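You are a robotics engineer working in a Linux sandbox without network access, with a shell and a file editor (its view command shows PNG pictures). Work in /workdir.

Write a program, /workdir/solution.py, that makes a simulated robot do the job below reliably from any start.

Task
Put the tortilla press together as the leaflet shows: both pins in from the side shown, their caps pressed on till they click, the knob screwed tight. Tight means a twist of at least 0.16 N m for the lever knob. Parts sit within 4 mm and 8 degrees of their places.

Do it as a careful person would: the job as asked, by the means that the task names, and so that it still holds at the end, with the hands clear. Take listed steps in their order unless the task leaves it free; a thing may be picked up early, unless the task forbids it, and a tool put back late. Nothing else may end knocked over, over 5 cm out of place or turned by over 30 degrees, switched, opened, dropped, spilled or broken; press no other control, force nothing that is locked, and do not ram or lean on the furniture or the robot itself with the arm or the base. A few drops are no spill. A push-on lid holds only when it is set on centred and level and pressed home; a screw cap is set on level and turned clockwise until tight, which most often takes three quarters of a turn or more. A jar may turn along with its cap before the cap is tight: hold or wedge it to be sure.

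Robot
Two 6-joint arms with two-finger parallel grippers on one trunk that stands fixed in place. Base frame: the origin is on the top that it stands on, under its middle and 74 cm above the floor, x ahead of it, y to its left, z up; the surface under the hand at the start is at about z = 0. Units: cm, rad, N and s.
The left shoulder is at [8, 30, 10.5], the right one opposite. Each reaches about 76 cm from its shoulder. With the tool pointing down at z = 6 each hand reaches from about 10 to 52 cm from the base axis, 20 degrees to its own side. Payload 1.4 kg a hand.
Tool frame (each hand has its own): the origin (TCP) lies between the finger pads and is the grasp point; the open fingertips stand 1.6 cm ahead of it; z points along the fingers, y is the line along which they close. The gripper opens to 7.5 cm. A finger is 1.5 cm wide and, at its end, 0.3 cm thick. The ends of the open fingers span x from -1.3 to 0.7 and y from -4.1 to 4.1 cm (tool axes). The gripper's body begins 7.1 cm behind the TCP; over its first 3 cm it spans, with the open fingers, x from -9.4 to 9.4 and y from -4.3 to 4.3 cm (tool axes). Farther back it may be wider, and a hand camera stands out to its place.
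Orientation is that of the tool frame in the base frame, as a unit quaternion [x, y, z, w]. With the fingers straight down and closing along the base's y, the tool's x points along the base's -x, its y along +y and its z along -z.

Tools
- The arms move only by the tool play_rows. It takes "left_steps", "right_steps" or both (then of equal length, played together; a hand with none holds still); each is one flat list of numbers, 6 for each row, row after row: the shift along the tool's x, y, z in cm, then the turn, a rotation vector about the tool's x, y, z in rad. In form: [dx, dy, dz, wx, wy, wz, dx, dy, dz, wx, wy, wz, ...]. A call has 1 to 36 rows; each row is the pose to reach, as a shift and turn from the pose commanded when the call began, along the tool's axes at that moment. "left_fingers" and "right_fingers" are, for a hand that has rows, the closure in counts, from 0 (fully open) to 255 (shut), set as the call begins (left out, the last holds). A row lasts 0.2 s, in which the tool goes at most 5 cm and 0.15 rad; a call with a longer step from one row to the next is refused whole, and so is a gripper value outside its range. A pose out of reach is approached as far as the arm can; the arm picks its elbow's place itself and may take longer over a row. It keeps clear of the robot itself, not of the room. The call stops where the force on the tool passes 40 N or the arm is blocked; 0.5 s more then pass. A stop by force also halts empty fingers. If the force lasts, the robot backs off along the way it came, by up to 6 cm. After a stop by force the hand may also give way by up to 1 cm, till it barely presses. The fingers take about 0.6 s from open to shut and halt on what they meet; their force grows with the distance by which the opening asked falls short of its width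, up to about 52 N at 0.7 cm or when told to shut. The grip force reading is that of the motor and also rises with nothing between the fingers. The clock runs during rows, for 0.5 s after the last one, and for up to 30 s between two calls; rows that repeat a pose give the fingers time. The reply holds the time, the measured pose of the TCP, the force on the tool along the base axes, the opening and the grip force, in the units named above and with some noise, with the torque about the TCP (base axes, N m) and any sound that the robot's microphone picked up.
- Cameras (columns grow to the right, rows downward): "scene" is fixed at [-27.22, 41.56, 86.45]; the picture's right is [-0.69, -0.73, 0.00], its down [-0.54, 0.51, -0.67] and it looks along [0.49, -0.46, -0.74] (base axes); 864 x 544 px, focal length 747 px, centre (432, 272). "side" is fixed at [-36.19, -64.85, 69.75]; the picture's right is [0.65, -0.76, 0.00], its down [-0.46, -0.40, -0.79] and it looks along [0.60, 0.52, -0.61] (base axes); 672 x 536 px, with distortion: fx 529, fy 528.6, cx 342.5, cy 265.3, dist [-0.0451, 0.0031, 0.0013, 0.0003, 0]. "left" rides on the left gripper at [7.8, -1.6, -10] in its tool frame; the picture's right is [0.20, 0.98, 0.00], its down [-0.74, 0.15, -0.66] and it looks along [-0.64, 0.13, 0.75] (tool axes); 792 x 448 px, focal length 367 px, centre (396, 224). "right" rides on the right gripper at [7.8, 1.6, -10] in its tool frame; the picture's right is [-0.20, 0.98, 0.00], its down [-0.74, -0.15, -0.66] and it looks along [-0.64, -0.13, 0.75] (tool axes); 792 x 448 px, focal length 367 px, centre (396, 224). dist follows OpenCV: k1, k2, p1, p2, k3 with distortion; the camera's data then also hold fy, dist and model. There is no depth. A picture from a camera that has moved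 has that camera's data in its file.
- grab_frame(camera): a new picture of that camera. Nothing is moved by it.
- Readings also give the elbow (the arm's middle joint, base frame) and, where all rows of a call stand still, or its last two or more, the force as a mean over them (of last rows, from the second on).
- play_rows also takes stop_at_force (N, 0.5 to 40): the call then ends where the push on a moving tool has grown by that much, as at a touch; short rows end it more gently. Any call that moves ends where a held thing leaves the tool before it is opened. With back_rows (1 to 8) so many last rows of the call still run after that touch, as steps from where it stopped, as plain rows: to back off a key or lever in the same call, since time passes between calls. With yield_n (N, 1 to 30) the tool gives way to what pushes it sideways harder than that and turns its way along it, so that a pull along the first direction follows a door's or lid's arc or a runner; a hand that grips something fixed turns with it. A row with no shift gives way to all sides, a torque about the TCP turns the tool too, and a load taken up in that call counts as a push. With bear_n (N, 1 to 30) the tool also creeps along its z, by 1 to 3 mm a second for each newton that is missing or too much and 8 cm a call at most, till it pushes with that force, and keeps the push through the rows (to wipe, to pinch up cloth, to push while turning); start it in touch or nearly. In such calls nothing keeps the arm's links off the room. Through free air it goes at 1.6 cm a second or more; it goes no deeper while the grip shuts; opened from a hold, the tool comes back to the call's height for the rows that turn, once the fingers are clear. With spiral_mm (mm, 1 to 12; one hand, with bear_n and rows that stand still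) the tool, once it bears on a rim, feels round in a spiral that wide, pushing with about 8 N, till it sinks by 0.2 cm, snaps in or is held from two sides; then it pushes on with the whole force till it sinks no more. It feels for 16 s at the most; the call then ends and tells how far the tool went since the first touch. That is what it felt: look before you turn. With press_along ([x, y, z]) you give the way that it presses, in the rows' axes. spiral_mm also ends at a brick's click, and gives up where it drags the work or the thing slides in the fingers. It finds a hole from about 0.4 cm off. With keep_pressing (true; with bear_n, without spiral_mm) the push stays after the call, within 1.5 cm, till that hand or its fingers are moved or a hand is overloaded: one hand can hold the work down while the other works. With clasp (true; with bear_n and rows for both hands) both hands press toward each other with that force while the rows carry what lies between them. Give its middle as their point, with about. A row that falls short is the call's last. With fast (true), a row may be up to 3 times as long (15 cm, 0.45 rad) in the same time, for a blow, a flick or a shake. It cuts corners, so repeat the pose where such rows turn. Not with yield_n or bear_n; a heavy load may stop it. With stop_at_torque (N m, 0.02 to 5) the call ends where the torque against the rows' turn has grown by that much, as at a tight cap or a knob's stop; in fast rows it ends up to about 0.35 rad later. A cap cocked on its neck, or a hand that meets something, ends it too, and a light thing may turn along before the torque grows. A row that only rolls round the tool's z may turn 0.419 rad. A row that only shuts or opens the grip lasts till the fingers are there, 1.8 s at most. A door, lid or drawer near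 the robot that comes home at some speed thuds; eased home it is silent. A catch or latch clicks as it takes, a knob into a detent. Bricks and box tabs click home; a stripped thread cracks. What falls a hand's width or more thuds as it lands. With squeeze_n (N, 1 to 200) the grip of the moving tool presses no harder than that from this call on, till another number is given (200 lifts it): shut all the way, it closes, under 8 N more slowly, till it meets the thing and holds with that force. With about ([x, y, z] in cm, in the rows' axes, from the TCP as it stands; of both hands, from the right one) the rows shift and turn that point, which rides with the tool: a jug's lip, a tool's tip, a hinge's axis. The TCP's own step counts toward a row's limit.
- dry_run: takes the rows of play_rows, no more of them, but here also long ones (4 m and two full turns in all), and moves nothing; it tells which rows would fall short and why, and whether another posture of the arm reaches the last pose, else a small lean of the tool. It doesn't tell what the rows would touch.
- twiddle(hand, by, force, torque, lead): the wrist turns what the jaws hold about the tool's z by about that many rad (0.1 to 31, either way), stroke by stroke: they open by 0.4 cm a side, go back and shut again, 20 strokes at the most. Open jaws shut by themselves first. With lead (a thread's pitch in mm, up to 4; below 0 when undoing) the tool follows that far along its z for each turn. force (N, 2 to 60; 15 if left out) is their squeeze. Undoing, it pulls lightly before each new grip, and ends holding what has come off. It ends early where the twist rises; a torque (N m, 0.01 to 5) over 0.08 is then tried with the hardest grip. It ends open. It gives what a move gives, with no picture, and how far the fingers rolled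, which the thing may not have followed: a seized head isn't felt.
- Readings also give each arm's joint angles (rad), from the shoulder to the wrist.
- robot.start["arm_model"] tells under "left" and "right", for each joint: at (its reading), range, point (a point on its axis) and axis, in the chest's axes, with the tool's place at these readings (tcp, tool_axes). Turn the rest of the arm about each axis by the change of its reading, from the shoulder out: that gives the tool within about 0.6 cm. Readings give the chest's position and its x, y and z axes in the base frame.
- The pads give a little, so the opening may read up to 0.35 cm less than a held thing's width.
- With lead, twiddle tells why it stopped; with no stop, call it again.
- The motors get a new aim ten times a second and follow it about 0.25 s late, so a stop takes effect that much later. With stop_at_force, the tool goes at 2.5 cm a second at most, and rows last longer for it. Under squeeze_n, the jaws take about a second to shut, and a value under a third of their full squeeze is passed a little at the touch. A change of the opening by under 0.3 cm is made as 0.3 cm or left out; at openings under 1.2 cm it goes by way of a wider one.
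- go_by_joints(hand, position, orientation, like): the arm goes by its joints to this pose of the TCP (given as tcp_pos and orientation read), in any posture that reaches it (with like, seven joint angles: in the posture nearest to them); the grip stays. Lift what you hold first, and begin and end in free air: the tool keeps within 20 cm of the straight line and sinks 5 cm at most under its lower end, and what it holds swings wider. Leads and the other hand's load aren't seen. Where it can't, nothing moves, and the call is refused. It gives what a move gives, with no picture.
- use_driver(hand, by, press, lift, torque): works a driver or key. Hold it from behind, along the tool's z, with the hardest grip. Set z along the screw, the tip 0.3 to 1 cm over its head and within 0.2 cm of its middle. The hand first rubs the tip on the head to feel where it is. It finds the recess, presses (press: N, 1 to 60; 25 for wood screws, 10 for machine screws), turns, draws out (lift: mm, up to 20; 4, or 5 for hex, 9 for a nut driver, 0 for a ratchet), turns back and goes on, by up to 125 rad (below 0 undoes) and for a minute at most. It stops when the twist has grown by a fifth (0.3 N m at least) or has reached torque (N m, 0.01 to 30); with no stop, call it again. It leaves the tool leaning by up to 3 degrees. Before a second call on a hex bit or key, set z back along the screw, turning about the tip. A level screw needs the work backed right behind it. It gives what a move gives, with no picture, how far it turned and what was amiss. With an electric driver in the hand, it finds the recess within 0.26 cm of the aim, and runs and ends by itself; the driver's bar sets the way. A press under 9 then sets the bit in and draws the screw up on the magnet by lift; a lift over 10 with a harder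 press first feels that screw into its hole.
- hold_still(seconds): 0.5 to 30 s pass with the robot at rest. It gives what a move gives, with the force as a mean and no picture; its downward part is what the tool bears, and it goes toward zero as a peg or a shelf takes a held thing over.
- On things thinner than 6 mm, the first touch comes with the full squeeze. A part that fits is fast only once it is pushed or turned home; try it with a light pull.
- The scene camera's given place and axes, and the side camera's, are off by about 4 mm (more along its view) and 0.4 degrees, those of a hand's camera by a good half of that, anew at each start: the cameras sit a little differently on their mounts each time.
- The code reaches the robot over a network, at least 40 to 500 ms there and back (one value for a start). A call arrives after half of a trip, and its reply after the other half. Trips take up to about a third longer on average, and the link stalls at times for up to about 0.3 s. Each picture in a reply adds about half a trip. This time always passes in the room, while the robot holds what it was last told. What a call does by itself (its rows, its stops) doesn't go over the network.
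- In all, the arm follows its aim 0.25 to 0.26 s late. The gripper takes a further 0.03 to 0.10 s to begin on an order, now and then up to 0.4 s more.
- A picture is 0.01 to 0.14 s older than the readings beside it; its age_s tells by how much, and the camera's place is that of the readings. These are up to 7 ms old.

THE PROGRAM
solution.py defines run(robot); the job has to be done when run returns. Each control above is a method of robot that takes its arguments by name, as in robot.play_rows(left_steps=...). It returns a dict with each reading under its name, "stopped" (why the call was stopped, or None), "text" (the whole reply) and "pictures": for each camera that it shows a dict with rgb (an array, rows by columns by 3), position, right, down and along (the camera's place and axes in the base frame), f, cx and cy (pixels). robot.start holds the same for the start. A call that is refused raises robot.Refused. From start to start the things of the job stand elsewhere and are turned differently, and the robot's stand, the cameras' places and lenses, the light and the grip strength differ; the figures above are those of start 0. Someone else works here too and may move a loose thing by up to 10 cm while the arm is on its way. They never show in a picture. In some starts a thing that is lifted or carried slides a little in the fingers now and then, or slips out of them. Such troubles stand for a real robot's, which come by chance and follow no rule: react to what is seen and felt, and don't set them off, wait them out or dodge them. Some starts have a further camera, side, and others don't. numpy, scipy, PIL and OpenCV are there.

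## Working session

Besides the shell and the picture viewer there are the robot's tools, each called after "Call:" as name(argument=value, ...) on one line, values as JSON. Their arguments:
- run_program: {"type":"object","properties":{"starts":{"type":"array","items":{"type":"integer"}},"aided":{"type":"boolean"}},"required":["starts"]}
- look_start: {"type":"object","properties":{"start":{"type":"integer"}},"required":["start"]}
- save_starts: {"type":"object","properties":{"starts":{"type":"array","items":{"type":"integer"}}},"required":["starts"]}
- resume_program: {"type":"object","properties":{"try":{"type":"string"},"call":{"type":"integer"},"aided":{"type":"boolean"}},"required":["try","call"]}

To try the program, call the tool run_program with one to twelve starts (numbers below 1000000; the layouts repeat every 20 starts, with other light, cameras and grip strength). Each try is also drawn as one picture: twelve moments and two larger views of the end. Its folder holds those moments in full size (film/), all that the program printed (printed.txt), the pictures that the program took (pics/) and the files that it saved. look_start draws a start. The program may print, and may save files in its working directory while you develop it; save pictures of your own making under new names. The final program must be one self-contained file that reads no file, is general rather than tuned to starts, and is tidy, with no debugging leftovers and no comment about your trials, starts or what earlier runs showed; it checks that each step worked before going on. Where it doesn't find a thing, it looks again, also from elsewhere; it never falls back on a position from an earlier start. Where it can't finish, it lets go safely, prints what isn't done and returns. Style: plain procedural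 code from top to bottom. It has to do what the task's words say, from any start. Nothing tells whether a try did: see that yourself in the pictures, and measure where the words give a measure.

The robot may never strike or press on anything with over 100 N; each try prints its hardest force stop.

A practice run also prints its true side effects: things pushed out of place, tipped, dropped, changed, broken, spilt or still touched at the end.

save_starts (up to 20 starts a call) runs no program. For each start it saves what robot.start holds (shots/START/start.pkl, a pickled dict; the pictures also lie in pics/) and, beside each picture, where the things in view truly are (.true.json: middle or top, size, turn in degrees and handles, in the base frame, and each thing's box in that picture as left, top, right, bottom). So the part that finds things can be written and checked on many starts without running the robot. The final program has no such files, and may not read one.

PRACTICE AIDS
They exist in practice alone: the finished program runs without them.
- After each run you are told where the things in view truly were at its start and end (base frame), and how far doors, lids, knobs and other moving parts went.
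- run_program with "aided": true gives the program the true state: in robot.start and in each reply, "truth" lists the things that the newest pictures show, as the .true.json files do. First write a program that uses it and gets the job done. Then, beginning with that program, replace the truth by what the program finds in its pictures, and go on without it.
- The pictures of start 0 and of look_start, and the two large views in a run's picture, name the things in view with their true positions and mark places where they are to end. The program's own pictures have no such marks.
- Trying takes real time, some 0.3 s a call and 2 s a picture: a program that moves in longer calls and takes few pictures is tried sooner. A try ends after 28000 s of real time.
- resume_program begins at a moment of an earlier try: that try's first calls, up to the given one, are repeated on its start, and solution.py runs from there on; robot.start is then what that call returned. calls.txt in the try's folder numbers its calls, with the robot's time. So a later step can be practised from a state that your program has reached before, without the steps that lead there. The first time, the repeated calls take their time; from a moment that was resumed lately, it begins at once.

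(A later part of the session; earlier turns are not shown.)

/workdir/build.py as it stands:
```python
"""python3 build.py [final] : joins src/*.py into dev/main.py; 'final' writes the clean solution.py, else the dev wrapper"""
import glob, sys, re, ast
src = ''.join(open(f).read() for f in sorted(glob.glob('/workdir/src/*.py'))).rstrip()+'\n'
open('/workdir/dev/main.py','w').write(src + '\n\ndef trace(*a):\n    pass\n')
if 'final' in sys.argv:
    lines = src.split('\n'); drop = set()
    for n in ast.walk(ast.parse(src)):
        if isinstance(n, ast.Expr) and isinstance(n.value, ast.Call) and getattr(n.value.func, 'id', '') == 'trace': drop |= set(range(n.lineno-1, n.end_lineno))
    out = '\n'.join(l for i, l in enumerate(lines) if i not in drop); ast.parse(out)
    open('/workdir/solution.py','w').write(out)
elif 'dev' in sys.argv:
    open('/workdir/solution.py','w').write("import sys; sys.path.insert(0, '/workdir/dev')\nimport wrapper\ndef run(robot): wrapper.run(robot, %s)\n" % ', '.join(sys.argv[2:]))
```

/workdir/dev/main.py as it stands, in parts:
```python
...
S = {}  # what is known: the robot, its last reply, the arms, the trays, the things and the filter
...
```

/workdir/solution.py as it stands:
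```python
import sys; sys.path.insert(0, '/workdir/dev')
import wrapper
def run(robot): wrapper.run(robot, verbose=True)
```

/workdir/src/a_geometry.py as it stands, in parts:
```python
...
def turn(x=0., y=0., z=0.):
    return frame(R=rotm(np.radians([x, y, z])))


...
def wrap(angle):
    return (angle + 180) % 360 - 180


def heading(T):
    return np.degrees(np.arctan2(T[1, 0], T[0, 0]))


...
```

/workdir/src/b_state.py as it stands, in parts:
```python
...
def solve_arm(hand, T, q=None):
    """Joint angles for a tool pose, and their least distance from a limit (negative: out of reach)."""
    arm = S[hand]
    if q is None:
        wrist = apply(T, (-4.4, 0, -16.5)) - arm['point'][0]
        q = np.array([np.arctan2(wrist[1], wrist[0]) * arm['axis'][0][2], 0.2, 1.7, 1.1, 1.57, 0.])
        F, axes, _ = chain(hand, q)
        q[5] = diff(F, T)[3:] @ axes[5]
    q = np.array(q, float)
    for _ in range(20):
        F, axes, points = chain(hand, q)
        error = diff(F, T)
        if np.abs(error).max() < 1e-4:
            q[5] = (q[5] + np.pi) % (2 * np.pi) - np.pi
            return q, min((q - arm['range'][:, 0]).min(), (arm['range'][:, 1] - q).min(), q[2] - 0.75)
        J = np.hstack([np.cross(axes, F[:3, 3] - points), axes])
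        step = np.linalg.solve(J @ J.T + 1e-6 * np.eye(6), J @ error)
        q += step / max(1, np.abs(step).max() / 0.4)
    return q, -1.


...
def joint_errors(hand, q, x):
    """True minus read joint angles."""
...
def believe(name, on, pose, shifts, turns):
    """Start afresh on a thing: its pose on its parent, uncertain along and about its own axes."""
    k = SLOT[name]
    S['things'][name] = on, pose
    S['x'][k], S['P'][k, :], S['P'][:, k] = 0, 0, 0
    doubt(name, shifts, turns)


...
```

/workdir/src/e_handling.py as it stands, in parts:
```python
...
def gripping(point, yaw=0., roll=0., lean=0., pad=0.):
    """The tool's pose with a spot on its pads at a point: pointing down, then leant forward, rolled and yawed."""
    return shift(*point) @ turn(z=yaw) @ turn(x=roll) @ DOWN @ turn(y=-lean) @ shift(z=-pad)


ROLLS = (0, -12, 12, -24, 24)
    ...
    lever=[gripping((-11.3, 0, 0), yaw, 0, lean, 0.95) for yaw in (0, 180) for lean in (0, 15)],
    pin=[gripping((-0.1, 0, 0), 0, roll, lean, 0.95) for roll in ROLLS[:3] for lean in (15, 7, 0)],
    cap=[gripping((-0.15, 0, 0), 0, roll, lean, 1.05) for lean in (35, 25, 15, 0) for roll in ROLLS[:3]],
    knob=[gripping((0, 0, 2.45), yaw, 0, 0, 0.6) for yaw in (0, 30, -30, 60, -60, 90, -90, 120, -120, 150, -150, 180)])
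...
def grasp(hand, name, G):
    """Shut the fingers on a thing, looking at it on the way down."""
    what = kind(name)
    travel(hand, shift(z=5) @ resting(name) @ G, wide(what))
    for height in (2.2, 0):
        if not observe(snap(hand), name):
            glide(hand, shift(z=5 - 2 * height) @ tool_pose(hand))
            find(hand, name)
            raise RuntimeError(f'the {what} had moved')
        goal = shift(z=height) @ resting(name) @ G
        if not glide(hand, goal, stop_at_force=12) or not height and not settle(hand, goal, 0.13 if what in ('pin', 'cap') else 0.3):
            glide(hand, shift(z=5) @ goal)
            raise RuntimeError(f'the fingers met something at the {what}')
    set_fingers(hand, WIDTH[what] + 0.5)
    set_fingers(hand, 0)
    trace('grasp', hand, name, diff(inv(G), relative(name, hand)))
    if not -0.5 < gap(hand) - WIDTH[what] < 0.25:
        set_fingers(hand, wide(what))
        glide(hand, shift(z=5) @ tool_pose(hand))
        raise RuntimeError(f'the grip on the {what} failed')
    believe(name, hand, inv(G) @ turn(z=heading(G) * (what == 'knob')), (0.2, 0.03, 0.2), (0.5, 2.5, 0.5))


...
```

```bash
cd /workdir; python3 - <<'EOF'
p='src/b_state.py'; s=open(p).read()
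s=s.replace("""            return q, min((q - arm['range'][:, 0]).min(), (arm['range'][:, 1] - q).min(), q[2] - 0.75)""","""            read = q - joint_errors(hand, q, S['x'])
            return q, min(*(read - arm['range'][:, 0]), *(arm['range'][:, 1] - read), q[2] - 0.7)""")
open(p,'w').write(s)
p='src/e_handling.py'; s=open(p).read()
s=s.replace("""    pin=[gripping((-0.1, 0, 0), 0, roll, lean, 0.95) for roll in ROLLS[:3] for lean in (15, 7, 0)],
    cap=[gripping((-0.15, 0, 0), 0, roll, lean, 1.05) for lean in (35, 25, 15, 0) for roll in ROLLS[:3]],""","""    pin=[gripping((-0.1, 0, 0), yaw, 0, lean, 0.95) for yaw in (0, -7, -14, 180) for lean in (15, 7, 0, -7)],
    cap=[gripping((-0.15, 0, 0), yaw, 0, lean, 1) for yaw in (0, 10, 180) for lean in (25, 15, 7, 0)],""")
s=s.replace("""    believe(name, hand, inv(G) @ turn(z=heading(G) * (what == 'knob')), (0.2, 0.03, 0.2), (0.5, 2.5, 0.5))""","""    squared = inv(G) @ turn(z=wrap(2 * heading(G)) / 2)
    believe(name, hand, squared, (0.2, 0.03, 0.2), (0.5, 2.5, 0.5))""")
open(p,'w').write(s)
EOF
python3 build.py; cd dev; export OMP_NUM_THREADS=1; (python3 mock.py 0 1 > ../tmp/a.txt 2>&1 &  python3 mock.py 19 v > ../tmp/b.txt 2>&1; wait); cat ../tmp/a.txt; grep -v "File\|~~\|\^\^" ../tmp/b.txt | cut -c1-85 | sed -n '/first pin {/,$p'; tail -1 ../tmp/b.txt
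```

```text
0 {'pics': 77, 'rows': 1926, 'calls': 225} cpu 27 base [27.  -4.8] baser platel pin 1r cap 1l [l m1.01 d19 c6.4] [r m0.34 d6 c6.4] leverr pin 2r cap 2l [l m0.87 d16 c6.4] [r m0.42 d7 c6.4] knobr
1 {'pics': 76, 'rows': 1922, 'calls': 225} cpu 30 base [27.   4.1] basel platel pin 1r cap 1l [l m0.88 d19 c4.6] [r m0.47 d10 c4.6] leverr pin 2r cap 2l [l m0.77 d14 c6.4] [r m0.56 d8 c6.4] knobr
fit the first pin {'pics': 19, 'rows': 409, 'calls': 44}
   snap right eye-base [  5.9 -37.1  18.9] tcp [ 40.  -34.8   8.4] z [-0.1  0.  -1. ]
   snap right eye-base [ 11.9 -47.3  16.4] tcp [ 40.2 -38.4   7.2] z [-0.   0.1 -1. ]
   snap right eye-base [ 11.9 -47.3  13.6] tcp [ 40.2 -38.4   4.4] z [-0.   0.1 -1. ]
   snap right eye-base [ 11.9 -47.3  15.9] tcp [ 40.2 -38.4   6.7] z [-0.   0.1 -1. ]
   snap right eye-base [-11.8 -20.3  13.5] tcp [ 16.8 -11.5   4.3] z [-0.   0.1 -1. ]
   snap left eye-base [-14.2   8.9  19.3] tcp [19.6  4.5  9.3] z [-0.1 -0.3 -1. ] q [
   snap left eye-base [-24.2   9.1  11.9] tcp [13.4  7.5  4.8] z [ 0.3 -0.2 -0.9] q [
   snap left eye-base [-24.2   9.1  11.9] tcp [13.4  7.5  4.8] z [ 0.3 -0.2 -0.9] q [
   snap left eye-base [-13.2  -0.8  21.6] tcp [19.4  0.1 10.1] z [-0.2 -0.1 -1. ] q [
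fit the first cap {'pics': 28, 'rows': 734, 'calls': 76}
   snap left eye-base [-6.6 28.1 19.9] tcp [25.4 26.1  8.3] z [-0.3 -0.1 -1. ] q [ 0.
   snap left eye-base [-4.4 40.4 13.1] tcp [24.2 29.1  7.2] z [ 0.  -0.4 -0.9] q [-0.
   snap left eye-base [-4.4 40.4 10.3] tcp [24.2 29.1  4.4] z [ 0.  -0.4 -0.9] q [-0.
   snap left eye-base [-4.4 40.4 12.6] tcp [24.2 29.1  6.7] z [ 0.  -0.4 -0.9] q [-0.
   snap left eye-base [-11.8  17.8  10.2] tcp [16.8  6.5  4.3] z [-0.  -0.4 -0.9] q [
   snap right eye-base [-12.2  -6.9  21.1] tcp [20.4 -6.   9.6] z [-0.2  0.1 -1. ] q 
   snap right eye-base [-23.6  -9.4  14.1] tcp [14.2 -8.1  7.3] z [ 0.3  0.2 -0.9] q 
   snap left eye-base [-11.8  15.9  10.2] tcp [16.8  4.6  4.3] z [-0.  -0.4 -0.9] q [
   snap left eye-base [-10.5   5.8  20. ] tcp [21.6  5.3  8.3] z [-0.2  0.1 -1. ] q [
fit the lever {'pics': 37, 'rows': 958, 'calls': 110}
   snap right eye-base [ -1.5 -20.9  24.2] tcp [ 31.6 -23.6  13.2] z [ 0.1  0.3 -0.9]
   snap right eye-base [  0.1 -22.1  17.5] tcp [ 34.8 -23.5   7.3] z [ 0.  0. -1.] q 
   snap right eye-base [  0.1 -22.1  14.7] tcp [ 34.8 -23.5   4.5] z [ 0.  0. -1.] q 
   snap right eye-base [  0.1 -22.1  17. ] tcp [ 34.8 -23.5   6.8] z [ 0.  0. -1.] q 
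   snap right eye-base [-9.   1.6 21.1] tcp [25.7 -0.  11. ] z [ 0.  0. -1.] q [0.9 0
   snap left eye-base [12.7 15.  20.1] tcp [44.7  5.6 12.9] z [ 0.1 -0.3 -0.9] q [ 0.
   snap left eye-base [19.8  0.7 20.1] tcp [44.2  3.1  7.8] z [-0.1 -0.5 -0.9] q [0.4
   snap left eye-base [19.8  0.7 20.1] tcp [44.2  3.1  7.8] z [-0.1 -0.5 -0.9] q [0.4
   snap left eye-base [14.7 -1.3 22.2] tcp [43.1  1.1  9.7] z [ 0.1 -0.5 -0.9] q [0.4
fit the second pin {'pics': 46, 'rows': 1175, 'calls': 135}
   snap right eye-base [ 11.1 -37.6  18.7] tcp [ 45.  -34.6   8.3] z [ 0.  -0.1 -1. ]
   snap right eye-base [ 18.1 -47.1  16.4] tcp [ 46.3 -38.2   7.2] z [-0.   0.1 -1. ]
   snap right eye-base [ 18.1 -47.1  13.6] tcp [ 46.3 -38.2   4.4] z [-0.   0.1 -1. ]
   snap right eye-base [ 18.1 -47.1  15.9] tcp [ 46.3 -38.2   6.7] z [-0.   0.1 -1. ]
   snap right eye-base [  6.8 -20.3  16.1] tcp [ 37.3 -11.5   7.5] z [ 0.2  0.1 -1. ]
   snap left eye-base [17.9  2.3 27.4] tcp [43.6  0.4 14.7] z [-0.1 -0.7 -0.7] q [0.3
   snap left eye-base [-6.2  1.6 19.3] tcp [29.4  4.6 10.2] z [ 0.2 -0.2 -1. ] q [0.7
   snap left eye-base [-6.2  1.6 19.3] tcp [29.4  4.6 10.2] z [ 0.2 -0.2 -1. ] q [0.7
   snap left eye-base [ 6.7 -2.6 23.5] tcp [38.9 -1.7 11.8] z [-0.1 -0.3 -0.9] q [0.6
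fit the second cap {'pics': 55, 'rows': 1522, 'calls': 169}
   snap left eye-base [-9.3 20.8 19.5] tcp [24.2 20.5  8.4] z [-0.1 -0.  -1. ] q [0.4
   snap left eye-base [-4.4 33.9 13.1] tcp [24.2 22.6  7.2] z [ 0.  -0.4 -0.9] q [ 0.
   snap left eye-base [-4.4 33.9 10.3] tcp [24.2 22.6  4.4] z [ 0.  -0.4 -0.9] q [ 0.
   snap left eye-base [-4.4 33.9 12.6] tcp [24.2 22.6  6.7] z [ 0.  -0.4 -0.9] q [ 0.
   snap left eye-base [ 8.8 17.8 13.3] tcp [37.5  6.5  7.5] z [-0.  -0.4 -0.9] q [ 0.
   snap right eye-base [16.7 -3.8 22.9] tcp [43.9 -1.8 10.2] z [-0.1  0.7 -0.7] q [0.
   snap right eye-base [-1.4 -6.3 17.7] tcp [36.5 -6.9 11. ] z [ 0.4  0.1 -0.9] q [0.
   snap left eye-base [ 8.8 15.9 13.3] tcp [37.5  4.6  7.5] z [-0.  -0.4 -0.9] q [ 0.
   snap left eye-base [ 9.7  8.  22.5] tcp [35.4  0.1 12.5] z [ 0.4 -0.3 -0.9] q [ 1.
fit the knob {'pics': 64, 'rows': 1776, 'calls': 205}
   snap right eye-base [-14.1 -36.8  19.8] tcp [ 19.6 -35.7   8.9] z [-0.  -0.2 -1. ]
   snap right eye-base [-14.6 -38.8  18.6] tcp [ 19.9 -36.4   8.4] z [ 0. -0. -1.] q 
   snap right eye-base [-14.6 -38.8  15.8] tcp [ 19.9 -36.4   5.7] z [ 0. -0. -1.] q 
   snap right eye-base [-14.6 -38.8  18.1] tcp [ 19.9 -36.4   8. ] z [ 0. -0. -1.] q 
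   snap right eye-base [-15.4  -7.   22.4] tcp [15.3 -0.  12.2] z [ 0.  0. -1.] q [ 1
   snap left eye-base [-8.7 20.7 17.6] tcp [23.3 12.2  9.3] z [-0.2 -0.5 -0.9] q [ 0.
   snap left eye-base [-8.7 20.7 17.6] tcp [23.3 12.2  9.3] z [-0.2 -0.5 -0.9] q [ 0.
   snap left eye-base [-8.7 20.7 17.6] tcp [23.3 12.2  9.3] z [-0.2 -0.5 -0.9] q [ 0.
   snap left eye-base [-8.7 20.7 17.6] tcp [23.3 12.2  9.3] z [-0.2 -0.5 -0.9] q [ 0.
   snap left eye-base [-8.7 20.7 17.6] tcp [23.3 12.2  9.3] z [-0.2 -0.5 -0.9] q [ 0.
   snap left eye-base [-8.7 20.7 17.6] tcp [23.3 12.2  9.3] z [-0.2 -0.5 -0.9] q [ 0.
   snap left eye-base [-8.7 20.7 17.6] tcp [23.3 12.2  9.3] z [-0.2 -0.5 -0.9] q [ 0.
19 {'pics': 76, 'rows': 1927, 'calls': 223} cpu 25 base [27.  0.] basel platel pin 1r
19 {'pics': 76, 'rows': 1927, 'calls': 223} cpu 25 base [27.  0.] basel platel pin 1r cap 1l [l m0.85 d19 c6.4] [r m0.39 d8 c6.4] leverr pin 2r cap 2l [l m0.82 d15 c6.4] [r m0.49 d8 c6.4] knobr
```

```bash
cd /workdir; python3 build.py dev "verbose=True"
```

```text
(no output)
```

Call:
run_program(starts=[19,0,1,8], aided=true)

```text
start 19: the program ran to its end; ended at 1076 s after 445 calls; force stops 0; side effects: none; picture: runs/006_start19/film.png
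truly, at the start (base frame, cm): press base middle [37.6, -0.1, 3.9], turned -56.0 degrees; upper press plate middle [40.3, 31.5, 2.0], turned -90.0 degrees; press lever middle [34.8, -23.5, 1.9], turned -88.0 degrees; hinge pin middle [40.1, -34.8, 1.3], turned -100.0 degrees; hinge pin middle [46.1, -34.6, 1.3], turned -99.0 degrees; lever knob middle [19.9, -36.4, 2.3], turned 82.0 degrees; pin cap middle [24.2, 28.5, 1.3], turned 172.0 degrees; pin cap middle [24.2, 22.0, 1.3], turned 172.0 degrees; blue plate tray middle [36.2, 29.5, 0.8], turned -90.0 degrees; blue lever tray middle [35.4, -30.5, 0.8], turned -88.0 degrees; yellow t-shirt middle [34.8, -58.0, 3.9], its own corners (two of the hem, then the upper outer ends) [[34.1, -62.9, 0.6], [35.8, -58.4, 0.5], [42.9, -52.7, 0.5], [24.2, -59.7, 0.5]], the middle of its top edge [33.8, -53.8, 1.1], 18% lying open; pink washing basket middle [34.2, 58.0, 3.5], turned -90.0 degrees; teal t-shirt middle [33.9, 58.7, 4.0], its own corners (two of the hem, then the upper outer ends) [[34.1, 50.9, 0.5], [33.9, 57.4, 0.5], [43.0, 63.5, 0.5], [26.0, 52.9, 0.5]], the middle of its top edge [35.5, 66.0, 1.6], 18% lying open; blue washing basket middle [34.2, -58.0, 3.5], turned -90.0 degrees; orange napkin middle [58.6, 58.0, 2.0], its own corners [[50.4, 63.6, 0.5], [53.0, 50.0, 0.5], [64.2, 49.1, 2.7], [67.5, 66.1, 2.2]], 31% lying open; white linen basket middle [58.9, 58.0, 2.3], turned -90.0 degrees
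truly, at the end (base frame, cm): press base middle [28.2, -3.5, 3.9], turned -111.0 degrees; upper press plate middle [26.8, -2.8, 4.0], turned -110.0 degrees; press lever middle [27.2, -3.0, 7.1], turned -111.0 degrees; hinge pin middle [35.9, -12.0, 6.2], turned 165.0 degrees; hinge pin middle [18.5, 0.0, 3.3], turned -20.0 degrees; lever knob middle [13.1, -17.9, 1.7], turned -74.0 degrees; pin cap middle [39.5, 0.3, 1.0], turned -41.0 degrees; pin cap middle [19.8, 3.6, 3.3], turned 159.0 degrees; blue plate tray middle [36.2, 29.5, 0.8], turned -90.0 degrees; teal t-shirt middle [33.9, 58.7, 4.0], its own corners (two of the hem, then the upper outer ends) [[34.1, 50.9, 0.5], [33.9, 57.4, 0.5], [43.0, 63.5, 0.5], [26.0, 52.9, 0.5]], the middle of its top edge [35.5, 66.0, 1.6], 18% lying open; pink washing basket middle [34.2, 58.0, 3.5], turned -90.0 degrees; blue lever tray middle [35.5, -30.5, 0.8], turned -88.0 degrees; orange napkin middle [58.6, 58.0, 2.0], its own corners [[50.4, 63.6, 0.5], [53.0, 50.0, 0.5], [64.2, 49.1, 2.7], [67.5, 66.1, 2.2]], 31% lying open; white linen basket middle [58.9, 58.0, 2.3], turned -90.0 degrees
Trouble (fit the first pin): the right hand was stopped on its way
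Trouble (fit the knob): the knob slipped out of the right hand
Trouble (fit the knob): the knob cannot be gripped where it lies
Trouble (fit the knob): the knob cannot be gripped where it lies
Not done: fit the knob

start 0: the program ran to its end; ended at 249 s after 123 calls; force stops 0; side effects: none; picture: runs/006_start0/film.png
truly, at the start (base frame, cm): press base middle [29.6, -12.1, 3.9], turned -55.0 degrees; upper press plate middle [35.4, 24.0, 2.0], turned -144.0 degrees; press lever middle [30.3, -35.0, 1.9], turned -90.0 degrees; hinge pin middle [35.3, -46.4, 1.3], turned -101.0 degrees; hinge pin middle [41.3, -46.3, 1.3], turned -101.0 degrees; lever knob middle [15.8, -47.6, 2.3], turned 31.0 degrees; pin cap middle [19.2, 18.5, 1.3], turned 171.0 degrees; pin cap middle [19.2, 12.0, 1.3], turned 171.0 degrees; blue plate tray middle [31.2, 19.5, 0.8], turned -90.0 degrees; blue lever tray middle [30.8, -42.0, 0.8], turned -90.0 degrees; teal t-shirt middle [28.9, 48.7, 4.0], its own corners (two of the hem, then the upper outer ends) [[29.1, 40.9, 0.5], [28.9, 47.4, 0.5], [38.0, 53.5, 0.5], [21.0, 42.9, 0.5]], the middle of its top edge [30.5, 56.0, 1.6], 18% lying open; pink washing basket middle [29.2, 48.0, 3.5], turned -90.0 degrees; orange napkin middle [53.6, 48.0, 2.0], its own corners [[45.4, 53.6, 0.5], [48.0, 40.0, 0.5], [59.2, 39.1, 2.7], [62.5, 56.1, 2.2]], 31% lying open; white linen basket middle [53.9, 48.0, 2.3], turned -90.0 degrees; press leaflet middle [58.8, -10.0, 13.3], turned -90.0 degrees; yellow t-shirt middle [29.8, -68.0, 3.9], its own corners (two of the hem, then the upper outer ends) [[29.1, -72.9, 0.6], [30.8, -68.4, 0.5], [37.9, -62.7, 0.5], [19.2, -69.7, 0.5]], the middle of its top edge [28.8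, -63.8, 1.1], 18% lying open
truly, at the end (base frame, cm): press base middle [27.1, -4.6, 3.9], turned -90.0 degrees; upper press plate middle [25.5, -4.6, 4.0], turned -90.0 degrees; press lever middle [30.3, -35.0, 1.9], turned -90.0 degrees; hinge pin middle [35.3, -46.4, 1.3], turned -101.0 degrees; hinge pin middle [41.7, -46.0, 1.3], turned -105.0 degrees; lever knob middle [15.9, -47.6, 2.3], turned 31.0 degrees; pin cap middle [19.2, 18.4, 1.3], turned 172.0 degrees; pin cap middle [19.2, 11.9, 1.3], turned 172.0 degrees; blue lever tray middle [30.8, -42.0, 0.8], turned -90.0 degrees; blue plate tray middle [31.2, 19.5, 0.8], turned -90.0 degrees; teal t-shirt middle [28.9, 48.7, 4.0], its own corners (two of the hem, then the upper outer ends) [[29.1, 40.9, 0.5], [28.9, 47.4, 0.5], [38.0, 53.5, 0.5], [21.0, 42.9, 0.5]], the middle of its top edge [30.5, 56.0, 1.6], 18% lying open; pink washing basket middle [29.2, 48.0, 3.5], turned -90.0 degrees; yellow t-shirt middle [29.8, -68.0, 3.9], its own corners (two of the hem, then the upper outer ends) [[29.1, -72.9, 0.6], [30.8, -68.4, 0.5], [37.9, -62.7, 0.5], [19.2, -69.7, 0.5]], the middle of its top edge [28.8, -63.8, 1.1], 18% lying open; blue washing basket middle [29.2, -68.0, 3.5], turned -90.0 degrees; grey linen basket middle [53.9, -68.0, 2.3], turned -90.0 degrees; green dish towel middle [53.8, -68.4, 2.2], its own corners [[62.5, -61.9, 0.5], [45.7, -59.2, 0.5], [45.3, -73.8, 0.5], [62.5, -76.2, 0.5]], 25% lying open
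Trouble (fit the plate): the right hand was stopped on its way
Trouble (fit the first pin): the pin had moved
Trouble (fit the first pin): the grip on the pin failed
Trouble (fit the first pin): the grip on the pin failed
Not done: fit the first pin, fit the first cap, fit the lever, fit the second pin, fit the second cap, fit the knob

start 1: the program ran to its end; ended at 594 s after 272 calls; force stops 0; side effects: none; picture: runs/006_start1/film.png
truly, at the start (base frame, cm): press base middle [26.8, 8.5, 3.9], turned 87.0 degrees; upper press plate middle [37.1, 36.6, 2.0], turned 36.0 degrees; press lever middle [34.9, -13.2, 1.9], turned -93.0 degrees; hinge pin middle [39.3, -24.9, 1.3], turned -104.0 degrees; hinge pin middle [45.3, -25.2, 1.3], turned -104.0 degrees; lever knob middle [20.3, -28.1, 2.3], turned -108.0 degrees; pin cap middle [22.6, 38.0, 1.3], turned 178.0 degrees; pin cap middle [23.2, 31.6, 1.3], turned 178.0 degrees; blue lever tray middle [35.0, -20.2, 0.8], turned -93.0 degrees; blue plate tray middle [34.4, 40.2, 0.8], turned -85.0 degrees; yellow t-shirt middle [34.8, -48.0, 3.9], its own corners (two of the hem, then the upper outer ends) [[34.1, -52.9, 0.6], [35.8, -48.4, 0.5], [42.9, -42.7, 0.5], [24.2, -49.7, 0.5]], the middle of its top edge [33.8, -43.8, 1.1], 18% lying open; blue washing basket middle [34.2, -48.0, 3.5], turned -90.0 degrees; green dish towel middle [58.8, -48.4, 2.2], its own corners [[67.5, -41.9, 0.5], [50.7, -39.2, 0.5], [50.3, -53.8, 0.5], [67.5, -56.2, 0.5]], 25% lying open; grey linen basket middle [58.9, -48.0, 2.3], turned -90.0 degrees; press leaflet middle [63.8, 10.0, 13.3], turned -90.0 degrees; pink washing basket middle [34.2, 68.0, 3.5], turned -90.0 degrees
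truly, at the end (base frame, cm): press base middle [25.5, 4.6, 3.9], turned -89.0 degrees; upper press plate middle [24.0, 4.6, 4.0], turned -89.0 degrees; press lever middle [24.5, 4.4, 7.1], turned -88.0 degrees; hinge pin middle [15.2, 4.3, 3.3], turned -179.0 degrees; hinge pin middle [45.4, -25.0, 1.3], turned -104.0 degrees; lever knob middle [20.3, -28.0, 2.3], turned -108.0 degrees; pin cap middle [22.6, 38.0, 1.3], turned 177.0 degrees; blue lever tray middle [35.1, -20.0, 0.8], turned -93.0 degrees; blue plate tray middle [34.4, 40.2, 0.8], turned -85.0 degrees; yellow t-shirt middle [34.8, -48.0, 3.9], its own corners (two of the hem, then the upper outer ends) [[34.1, -52.9, 0.6], [35.8, -48.4, 0.5], [42.9, -42.7, 0.5], [24.2, -49.7, 0.5]], the middle of its top edge [33.8, -43.8, 1.1], 18% lying open; blue washing basket middle [34.2, -48.0, 3.5], turned -90.0 degrees; grey linen basket middle [58.9, -48.0, 2.3], turned -90.0 degrees; green dish towel middle [58.8, -48.4, 2.2], its own corners [[67.5, -41.9, 0.5], [50.7, -39.2, 0.5], [50.3, -53.8, 0.5], [67.5, -56.2, 0.5]], 25% lying open; teal t-shirt middle [33.9, 68.7, 4.0], its own corners (two of the hem, then the upper outer ends) [[34.1, 60.9, 0.5], [33.9, 67.4, 0.5], [43.0, 73.5, 0.5], [26.0, 62.9, 0.5]], the middle of its top edge [35.5, 76.0, 1.6], 18% lying open; pink washing basket middle [34.2, 68.0, 3.5], turned -90.0 degrees; press leaflet middle [63.8, 10.0, 13.3], turned -90.0 degrees
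Trouble (fit the second pin): the grip on the pin failed
Trouble (fit the second pin): the grip on the pin failed
Trouble (fit the second pin): the grip on the pin failed
Not done: fit the second pin, fit the second cap, fit the knob

start 8: the program ran to its end; ended at 364 s after 166 calls; force stops 0; side effects: tp pin1 is still touched; picture: runs/006_start8/film.png
truly, at the start (base frame, cm): press base middle [22.0, -7.3, 3.9], turned -114.0 degrees; upper press plate middle [44.0, 28.4, 2.0], turned -9.0 degrees; press lever middle [35.1, -29.4, 1.9], turned -90.0 degrees; hinge pin middle [40.0, -40.9, 1.3], turned -102.0 degrees; hinge pin middle [46.0, -40.9, 1.3], turned -102.0 degrees; lever knob middle [20.2, -47.3, 2.3], turned -85.0 degrees; pin cap middle [24.2, 23.5, 1.3], turned 171.0 degrees; pin cap middle [24.2, 17.0, 1.3], turned 171.0 degrees; blue plate tray middle [36.2, 24.5, 0.8], turned -90.0 degrees; blue lever tray middle [35.5, -36.4, 0.8], turned -90.0 degrees; teal t-shirt middle [33.9, 53.7, 4.0], its own corners (two of the hem, then the upper outer ends) [[34.1, 45.9, 0.5], [33.9, 52.4, 0.5], [43.0, 58.5, 0.5], [26.0, 47.9, 0.5]], the middle of its top edge [35.5, 61.0, 1.6], 18% lying open; pink washing basket middle [34.2, 53.0, 3.5], turned -90.0 degrees; orange napkin middle [58.6, 53.0, 2.0], its own corners [[50.4, 58.6, 0.5], [53.0, 45.0, 0.5], [64.2, 44.1, 2.7], [67.5, 61.1, 2.2]], 31% lying open; white linen basket middle [58.9, 53.0, 2.3], turned -90.0 degrees; press leaflet middle [63.9, -6.3, 13.3], turned -90.0 degrees; yellow t-shirt middle [34.8, -63.0, 3.9], its own corners (two of the hem, then the upper outer ends) [[34.1, -67.9, 0.6], [35.8, -63.4, 0.5], [42.9, -57.7, 0.5], [24.2, -64.7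, 0.5]], the middle of its top edge [33.8, -58.8, 1.1], 18% lying open
truly, at the end (base frame, cm): press base middle [26.1, -2.9, 4.9], turned -90.0 degrees; upper press plate middle [24.9, -3.9, 5.3], turned -97.0 degrees; press lever middle [35.1, -29.4, 1.9], turned -90.0 degrees; hinge pin middle [40.0, -40.9, 1.3], turned -102.0 degrees; hinge pin middle [15.7, -5.8, 5.9], turned 2.0 degrees; lever knob middle [20.2, -47.3, 2.3], turned -85.0 degrees; pin cap middle [24.2, 23.5, 1.3], turned 172.0 degrees; pin cap middle [24.2, 17.0, 1.3], turned 172.0 degrees; blue plate tray middle [36.2, 24.5, 0.8], turned -90.0 degrees; teal t-shirt middle [33.9, 53.7, 4.0], its own corners (two of the hem, then the upper outer ends) [[34.1, 45.9, 0.5], [33.9, 52.4, 0.5], [43.0, 58.5, 0.5], [26.0, 47.9, 0.5]], the middle of its top edge [35.5, 61.0, 1.6], 18% lying open; pink washing basket middle [34.2, 53.0, 3.5], turned -90.0 degrees; blue lever tray middle [35.5, -36.4, 0.8], turned -90.0 degrees; orange napkin middle [58.6, 53.0, 2.0], its own corners [[50.4, 58.6, 0.5], [53.0, 45.0, 0.5], [64.2, 44.1, 2.7], [67.5, 61.1, 2.2]], 31% lying open; white linen basket middle [58.9, 53.0, 2.3], turned -90.0 degrees
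Trouble (fit the first pin): the right hand was stopped on its way
Trouble (fit the first pin): the right hand found no free way
Trouble (fit the first pin): the right hand found no free way
Not done: fit the first pin, fit the first cap, fit the lever, fit the second pin, fit the second cap, fit the knob
```

```bash
cd /workdir; ls; ls runs; wc -l src/*; cat dev/wrapper.py; cat build.py
```

```text
build.py
dev
pics
runs
shots
solution.py
src
start0
tmp
002_start0
003_start3
003_start5
004_start19
004_start7
005_start14
005_start19
006_start0
006_start1
006_start19
006_start8
  268 src/a_geometry.py
  211 src/b_state.py
  386 src/c_vision.py
  322 src/d_motion.py
  223 src/e_handling.py
  294 src/f_steps.py
   25 src/z_run.py
 1729 total
"""Development harness: logging, overlays, checkpoints."""
import glob, os, pickle, time, types, traceback, importlib.util, shutil
import numpy as np, cv2
import main as M
from main import *
np.set_printoptions(precision=2, suppress=True, linewidth=220, floatmode='fixed')
NAMES = {'base':'press base','plate':'upper press plate','lever':'press lever','pin':'hinge pin','cap':'pin cap','knob':'lever knob'}
CENTRE = {'base':(.1,0,3.9),'plate':(-1.475,0,1.65),'lever':(-11.3,0,.52),'pin':(3.34,0,0),'cap':(0,0,0),'knob':(0,0,1.9)}
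W = dict(calls=0, truth=[], m=[], pic=0, log=None, stop=None, last=None)
class Done(Exception): pass
def fmt(a):
    if isinstance(a, np.ndarray): return '['+' '.join('%.2f'%v for v in a.ravel())+']'
    return '%.2f'%a if isinstance(a, (float, np.floating)) else str(a)
def say(*a):
    if W['log'] is None: W['log'] = open('log.txt', 'w')
    print('%d %.0fs' % (W['calls'], S.get('reply', {}).get('time', 0)), *map(fmt, a), file=W['log'], flush=True)
def err(name):
    c = apply(place(name), CENTRE[kind(name)]); ts = [t for t in W['truth'] if t['name']==NAMES[kind(name)]]
    if not ts: return ''
    t = min(ts, key=lambda t: norm(c-t['centre']))
    return 'err'+fmt(c-t['centre']) + (' yaw %.1f' % wrap(heading(place(name))-t['yaw']-90) if kind(name) in ('base','plate','lever') else '')
def overlay(pic, name, T, colour):
    if W['last'] is not pic: W['last'] = pic; W['im'] = cv2.resize(pic['rgb'][..., ::-1], None, fx=2, fy=2, interpolation=cv2.INTER_CUBIC)
    e = edges_in_view(pic, MODELS[kind(name)], T, in_the_way(pic, name))
    for u, v in (project(pic, apply(T, e[:, :3]))+.5)*2-.5: cv2.circle(W['im'], (int(round(u)), int(round(v))), 1, colour, -1)
    os.makedirs('ov', exist_ok=True); cv2.imwrite('ov/%03d.jpg' % W['pic'], W['im'])
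def trace(what, *a):
    if what == 'match': W['m'].append(a)
    elif what == 'observe':
        pic, name, score, how = a; m = W['m'][-1 if how else 0]
        d = diff(m[2], m[3])
        say(' obs p%d'%W['pic'], pic['camera'][0], name, '/'.join('%.2f'%x[4] for x in W['m']), {True:'LOOSE',False:''}.get(how, how), '' if score and name in S['things'] else 'UNSEEN', 'sur %.0f'%m[5], 'd %.2f %.1f'%(norm(d[:3]), np.degrees(norm(d[3:]))), 'r %.0f'%norm(apply(m[3], MIDDLE[kind(name)])), err(name) if name in S['things'] else '')
        overlay(pic, name, m[3], (0,255,0) if score and name in S['things'] else (0,0,255)); W['m'] = []
    elif what == 'play':
        part, options, r = a
        extra = [l for l in r['text'].split('\n') if not l.startswith(('left_','right_','time','chest')) and 'joints allow' not in l]
        if extra or r['stopped']: say('  play', list(part), options, extra)
    elif what == 'settle': say('  settle', a[0][0], a[1][:3], 'ang %.1f' % np.degrees(norm(a[1][3:]))) if W.get('verbose') else None
    elif what == 'fingers': say(' fingers', a[0], a[1], a[2][:3], np.degrees(a[2][3:]))
    elif what == 'grasp': say(' grasp', a[0], a[1], a[2][:3], np.degrees(a[2][3:]), 'gap', gap(a[0]), S['reply'][a[0]+'_finger_force'])
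    elif what == 'stage':
        say('STAGE', a[0], 'wall %.0f cpu %.0f' % (time.time()-W['t0'], time.process_time()))
        pickle.dump(dict(S={k: (v if k!='reply' else {x: y for x, y in v.items() if x!='pictures'}) for k, v in S.items() if k!='robot'}, stage=a[0], calls=W['calls']), open('ck_%03d.pkl' % W['calls'], 'wb'))
        if a[0] == W['stop']: raise Done
    else: say(*a)
def proxy(robot):
    p = types.SimpleNamespace(start=robot.start, Refused=robot.Refused)
    def wrap_(n):
        def f(**k):
            if n == 'grab_frame' and k['camera'] in HANDS and W.get('states', True):
                os.makedirs('st', exist_ok=True); pickle.dump({k_: (v if k_!='reply' else {x: y for x, y in v.items() if x!='pictures'}) for k_, v in S.items() if k_!='robot'}, open('st/%03d.pkl' % (W['pic']+1), 'wb'))
            W['calls'] += 1; r = getattr(robot, n)(**k)
            if n == 'grab_frame': W['pic'] += 1
            if r.get('truth'): W['truth'] = r['truth']
            if n not in ('grab_frame', 'play_rows'): trace('play', {n: 0}, k, r)
            return r
        return f
    for n in ('play_rows','grab_frame','hold_still','twiddle','dry_run','go_by_joints'): setattr(p, n, wrap_(n))
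    return p
def run(robot, stop=None, resume=None, script=None, verbose=False):
    W.update(stop=stop, t0=time.time(), verbose=verbose); M.trace = stage_trace; p = proxy(robot)
    try:
        if resume:
            c = pickle.load(open('/workdir/runs/'+resume, 'rb')); S.clear(); S.update(c['S'], robot=p); W['calls'] = c['calls']
            if not script: M.work_through(M.STEPS[[s[0] for s in M.STEPS].index(c['stage']):])
        else: M.run(p)
        if not script: stage_trace('stage', 'end')
    except Done: pass
    except Exception: say(traceback.format_exc()); print('CRASH', traceback.format_exc()[-600:]); return
    if script:
        try: exec(open('/workdir/dev/'+script).read(), dict(vars(M), say=say, W=W))
        except Exception: say(traceback.format_exc()); print('CRASH', traceback.format_exc()[-600:])
def stage_trace(what, *a):
    if what == 'stage': M.take_in(S['robot'].hold_still(seconds=0.5))
    trace(what, *a)
"""python3 build.py [final] : joins src/*.py into dev/main.py; 'final' writes the clean solution.py, else the dev wrapper"""
import glob, sys, re, ast
src = ''.join(open(f).read() for f in sorted(glob.glob('/workdir/src/*.py'))).rstrip()+'\n'
open('/workdir/dev/main.py','w').write(src + '\n\ndef trace(*a):\n    pass\n')
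if 'final' in sys.argv:
    lines = src.split('\n'); drop = set()
    for n in ast.walk(ast.parse(src)):
        if isinstance(n, ast.Expr) and isinstance(n.value, ast.Call) and getattr(n.value.func, 'id', '') == 'trace': drop |= set(range(n.lineno-1, n.end_lineno))
    out = '\n'.join(l for i, l in enumerate(lines) if i not in drop); ast.parse(out)
    open('/workdir/solution.py','w').write(out)
elif 'dev' in sys.argv:
    open('/workdir/solution.py','w').write("import sys; sys.path.insert(0, '/workdir/dev')\nimport wrapper\ndef run(robot): wrapper.run(robot, %s)\n" % ', '.join(sys.argv[2:]))
```

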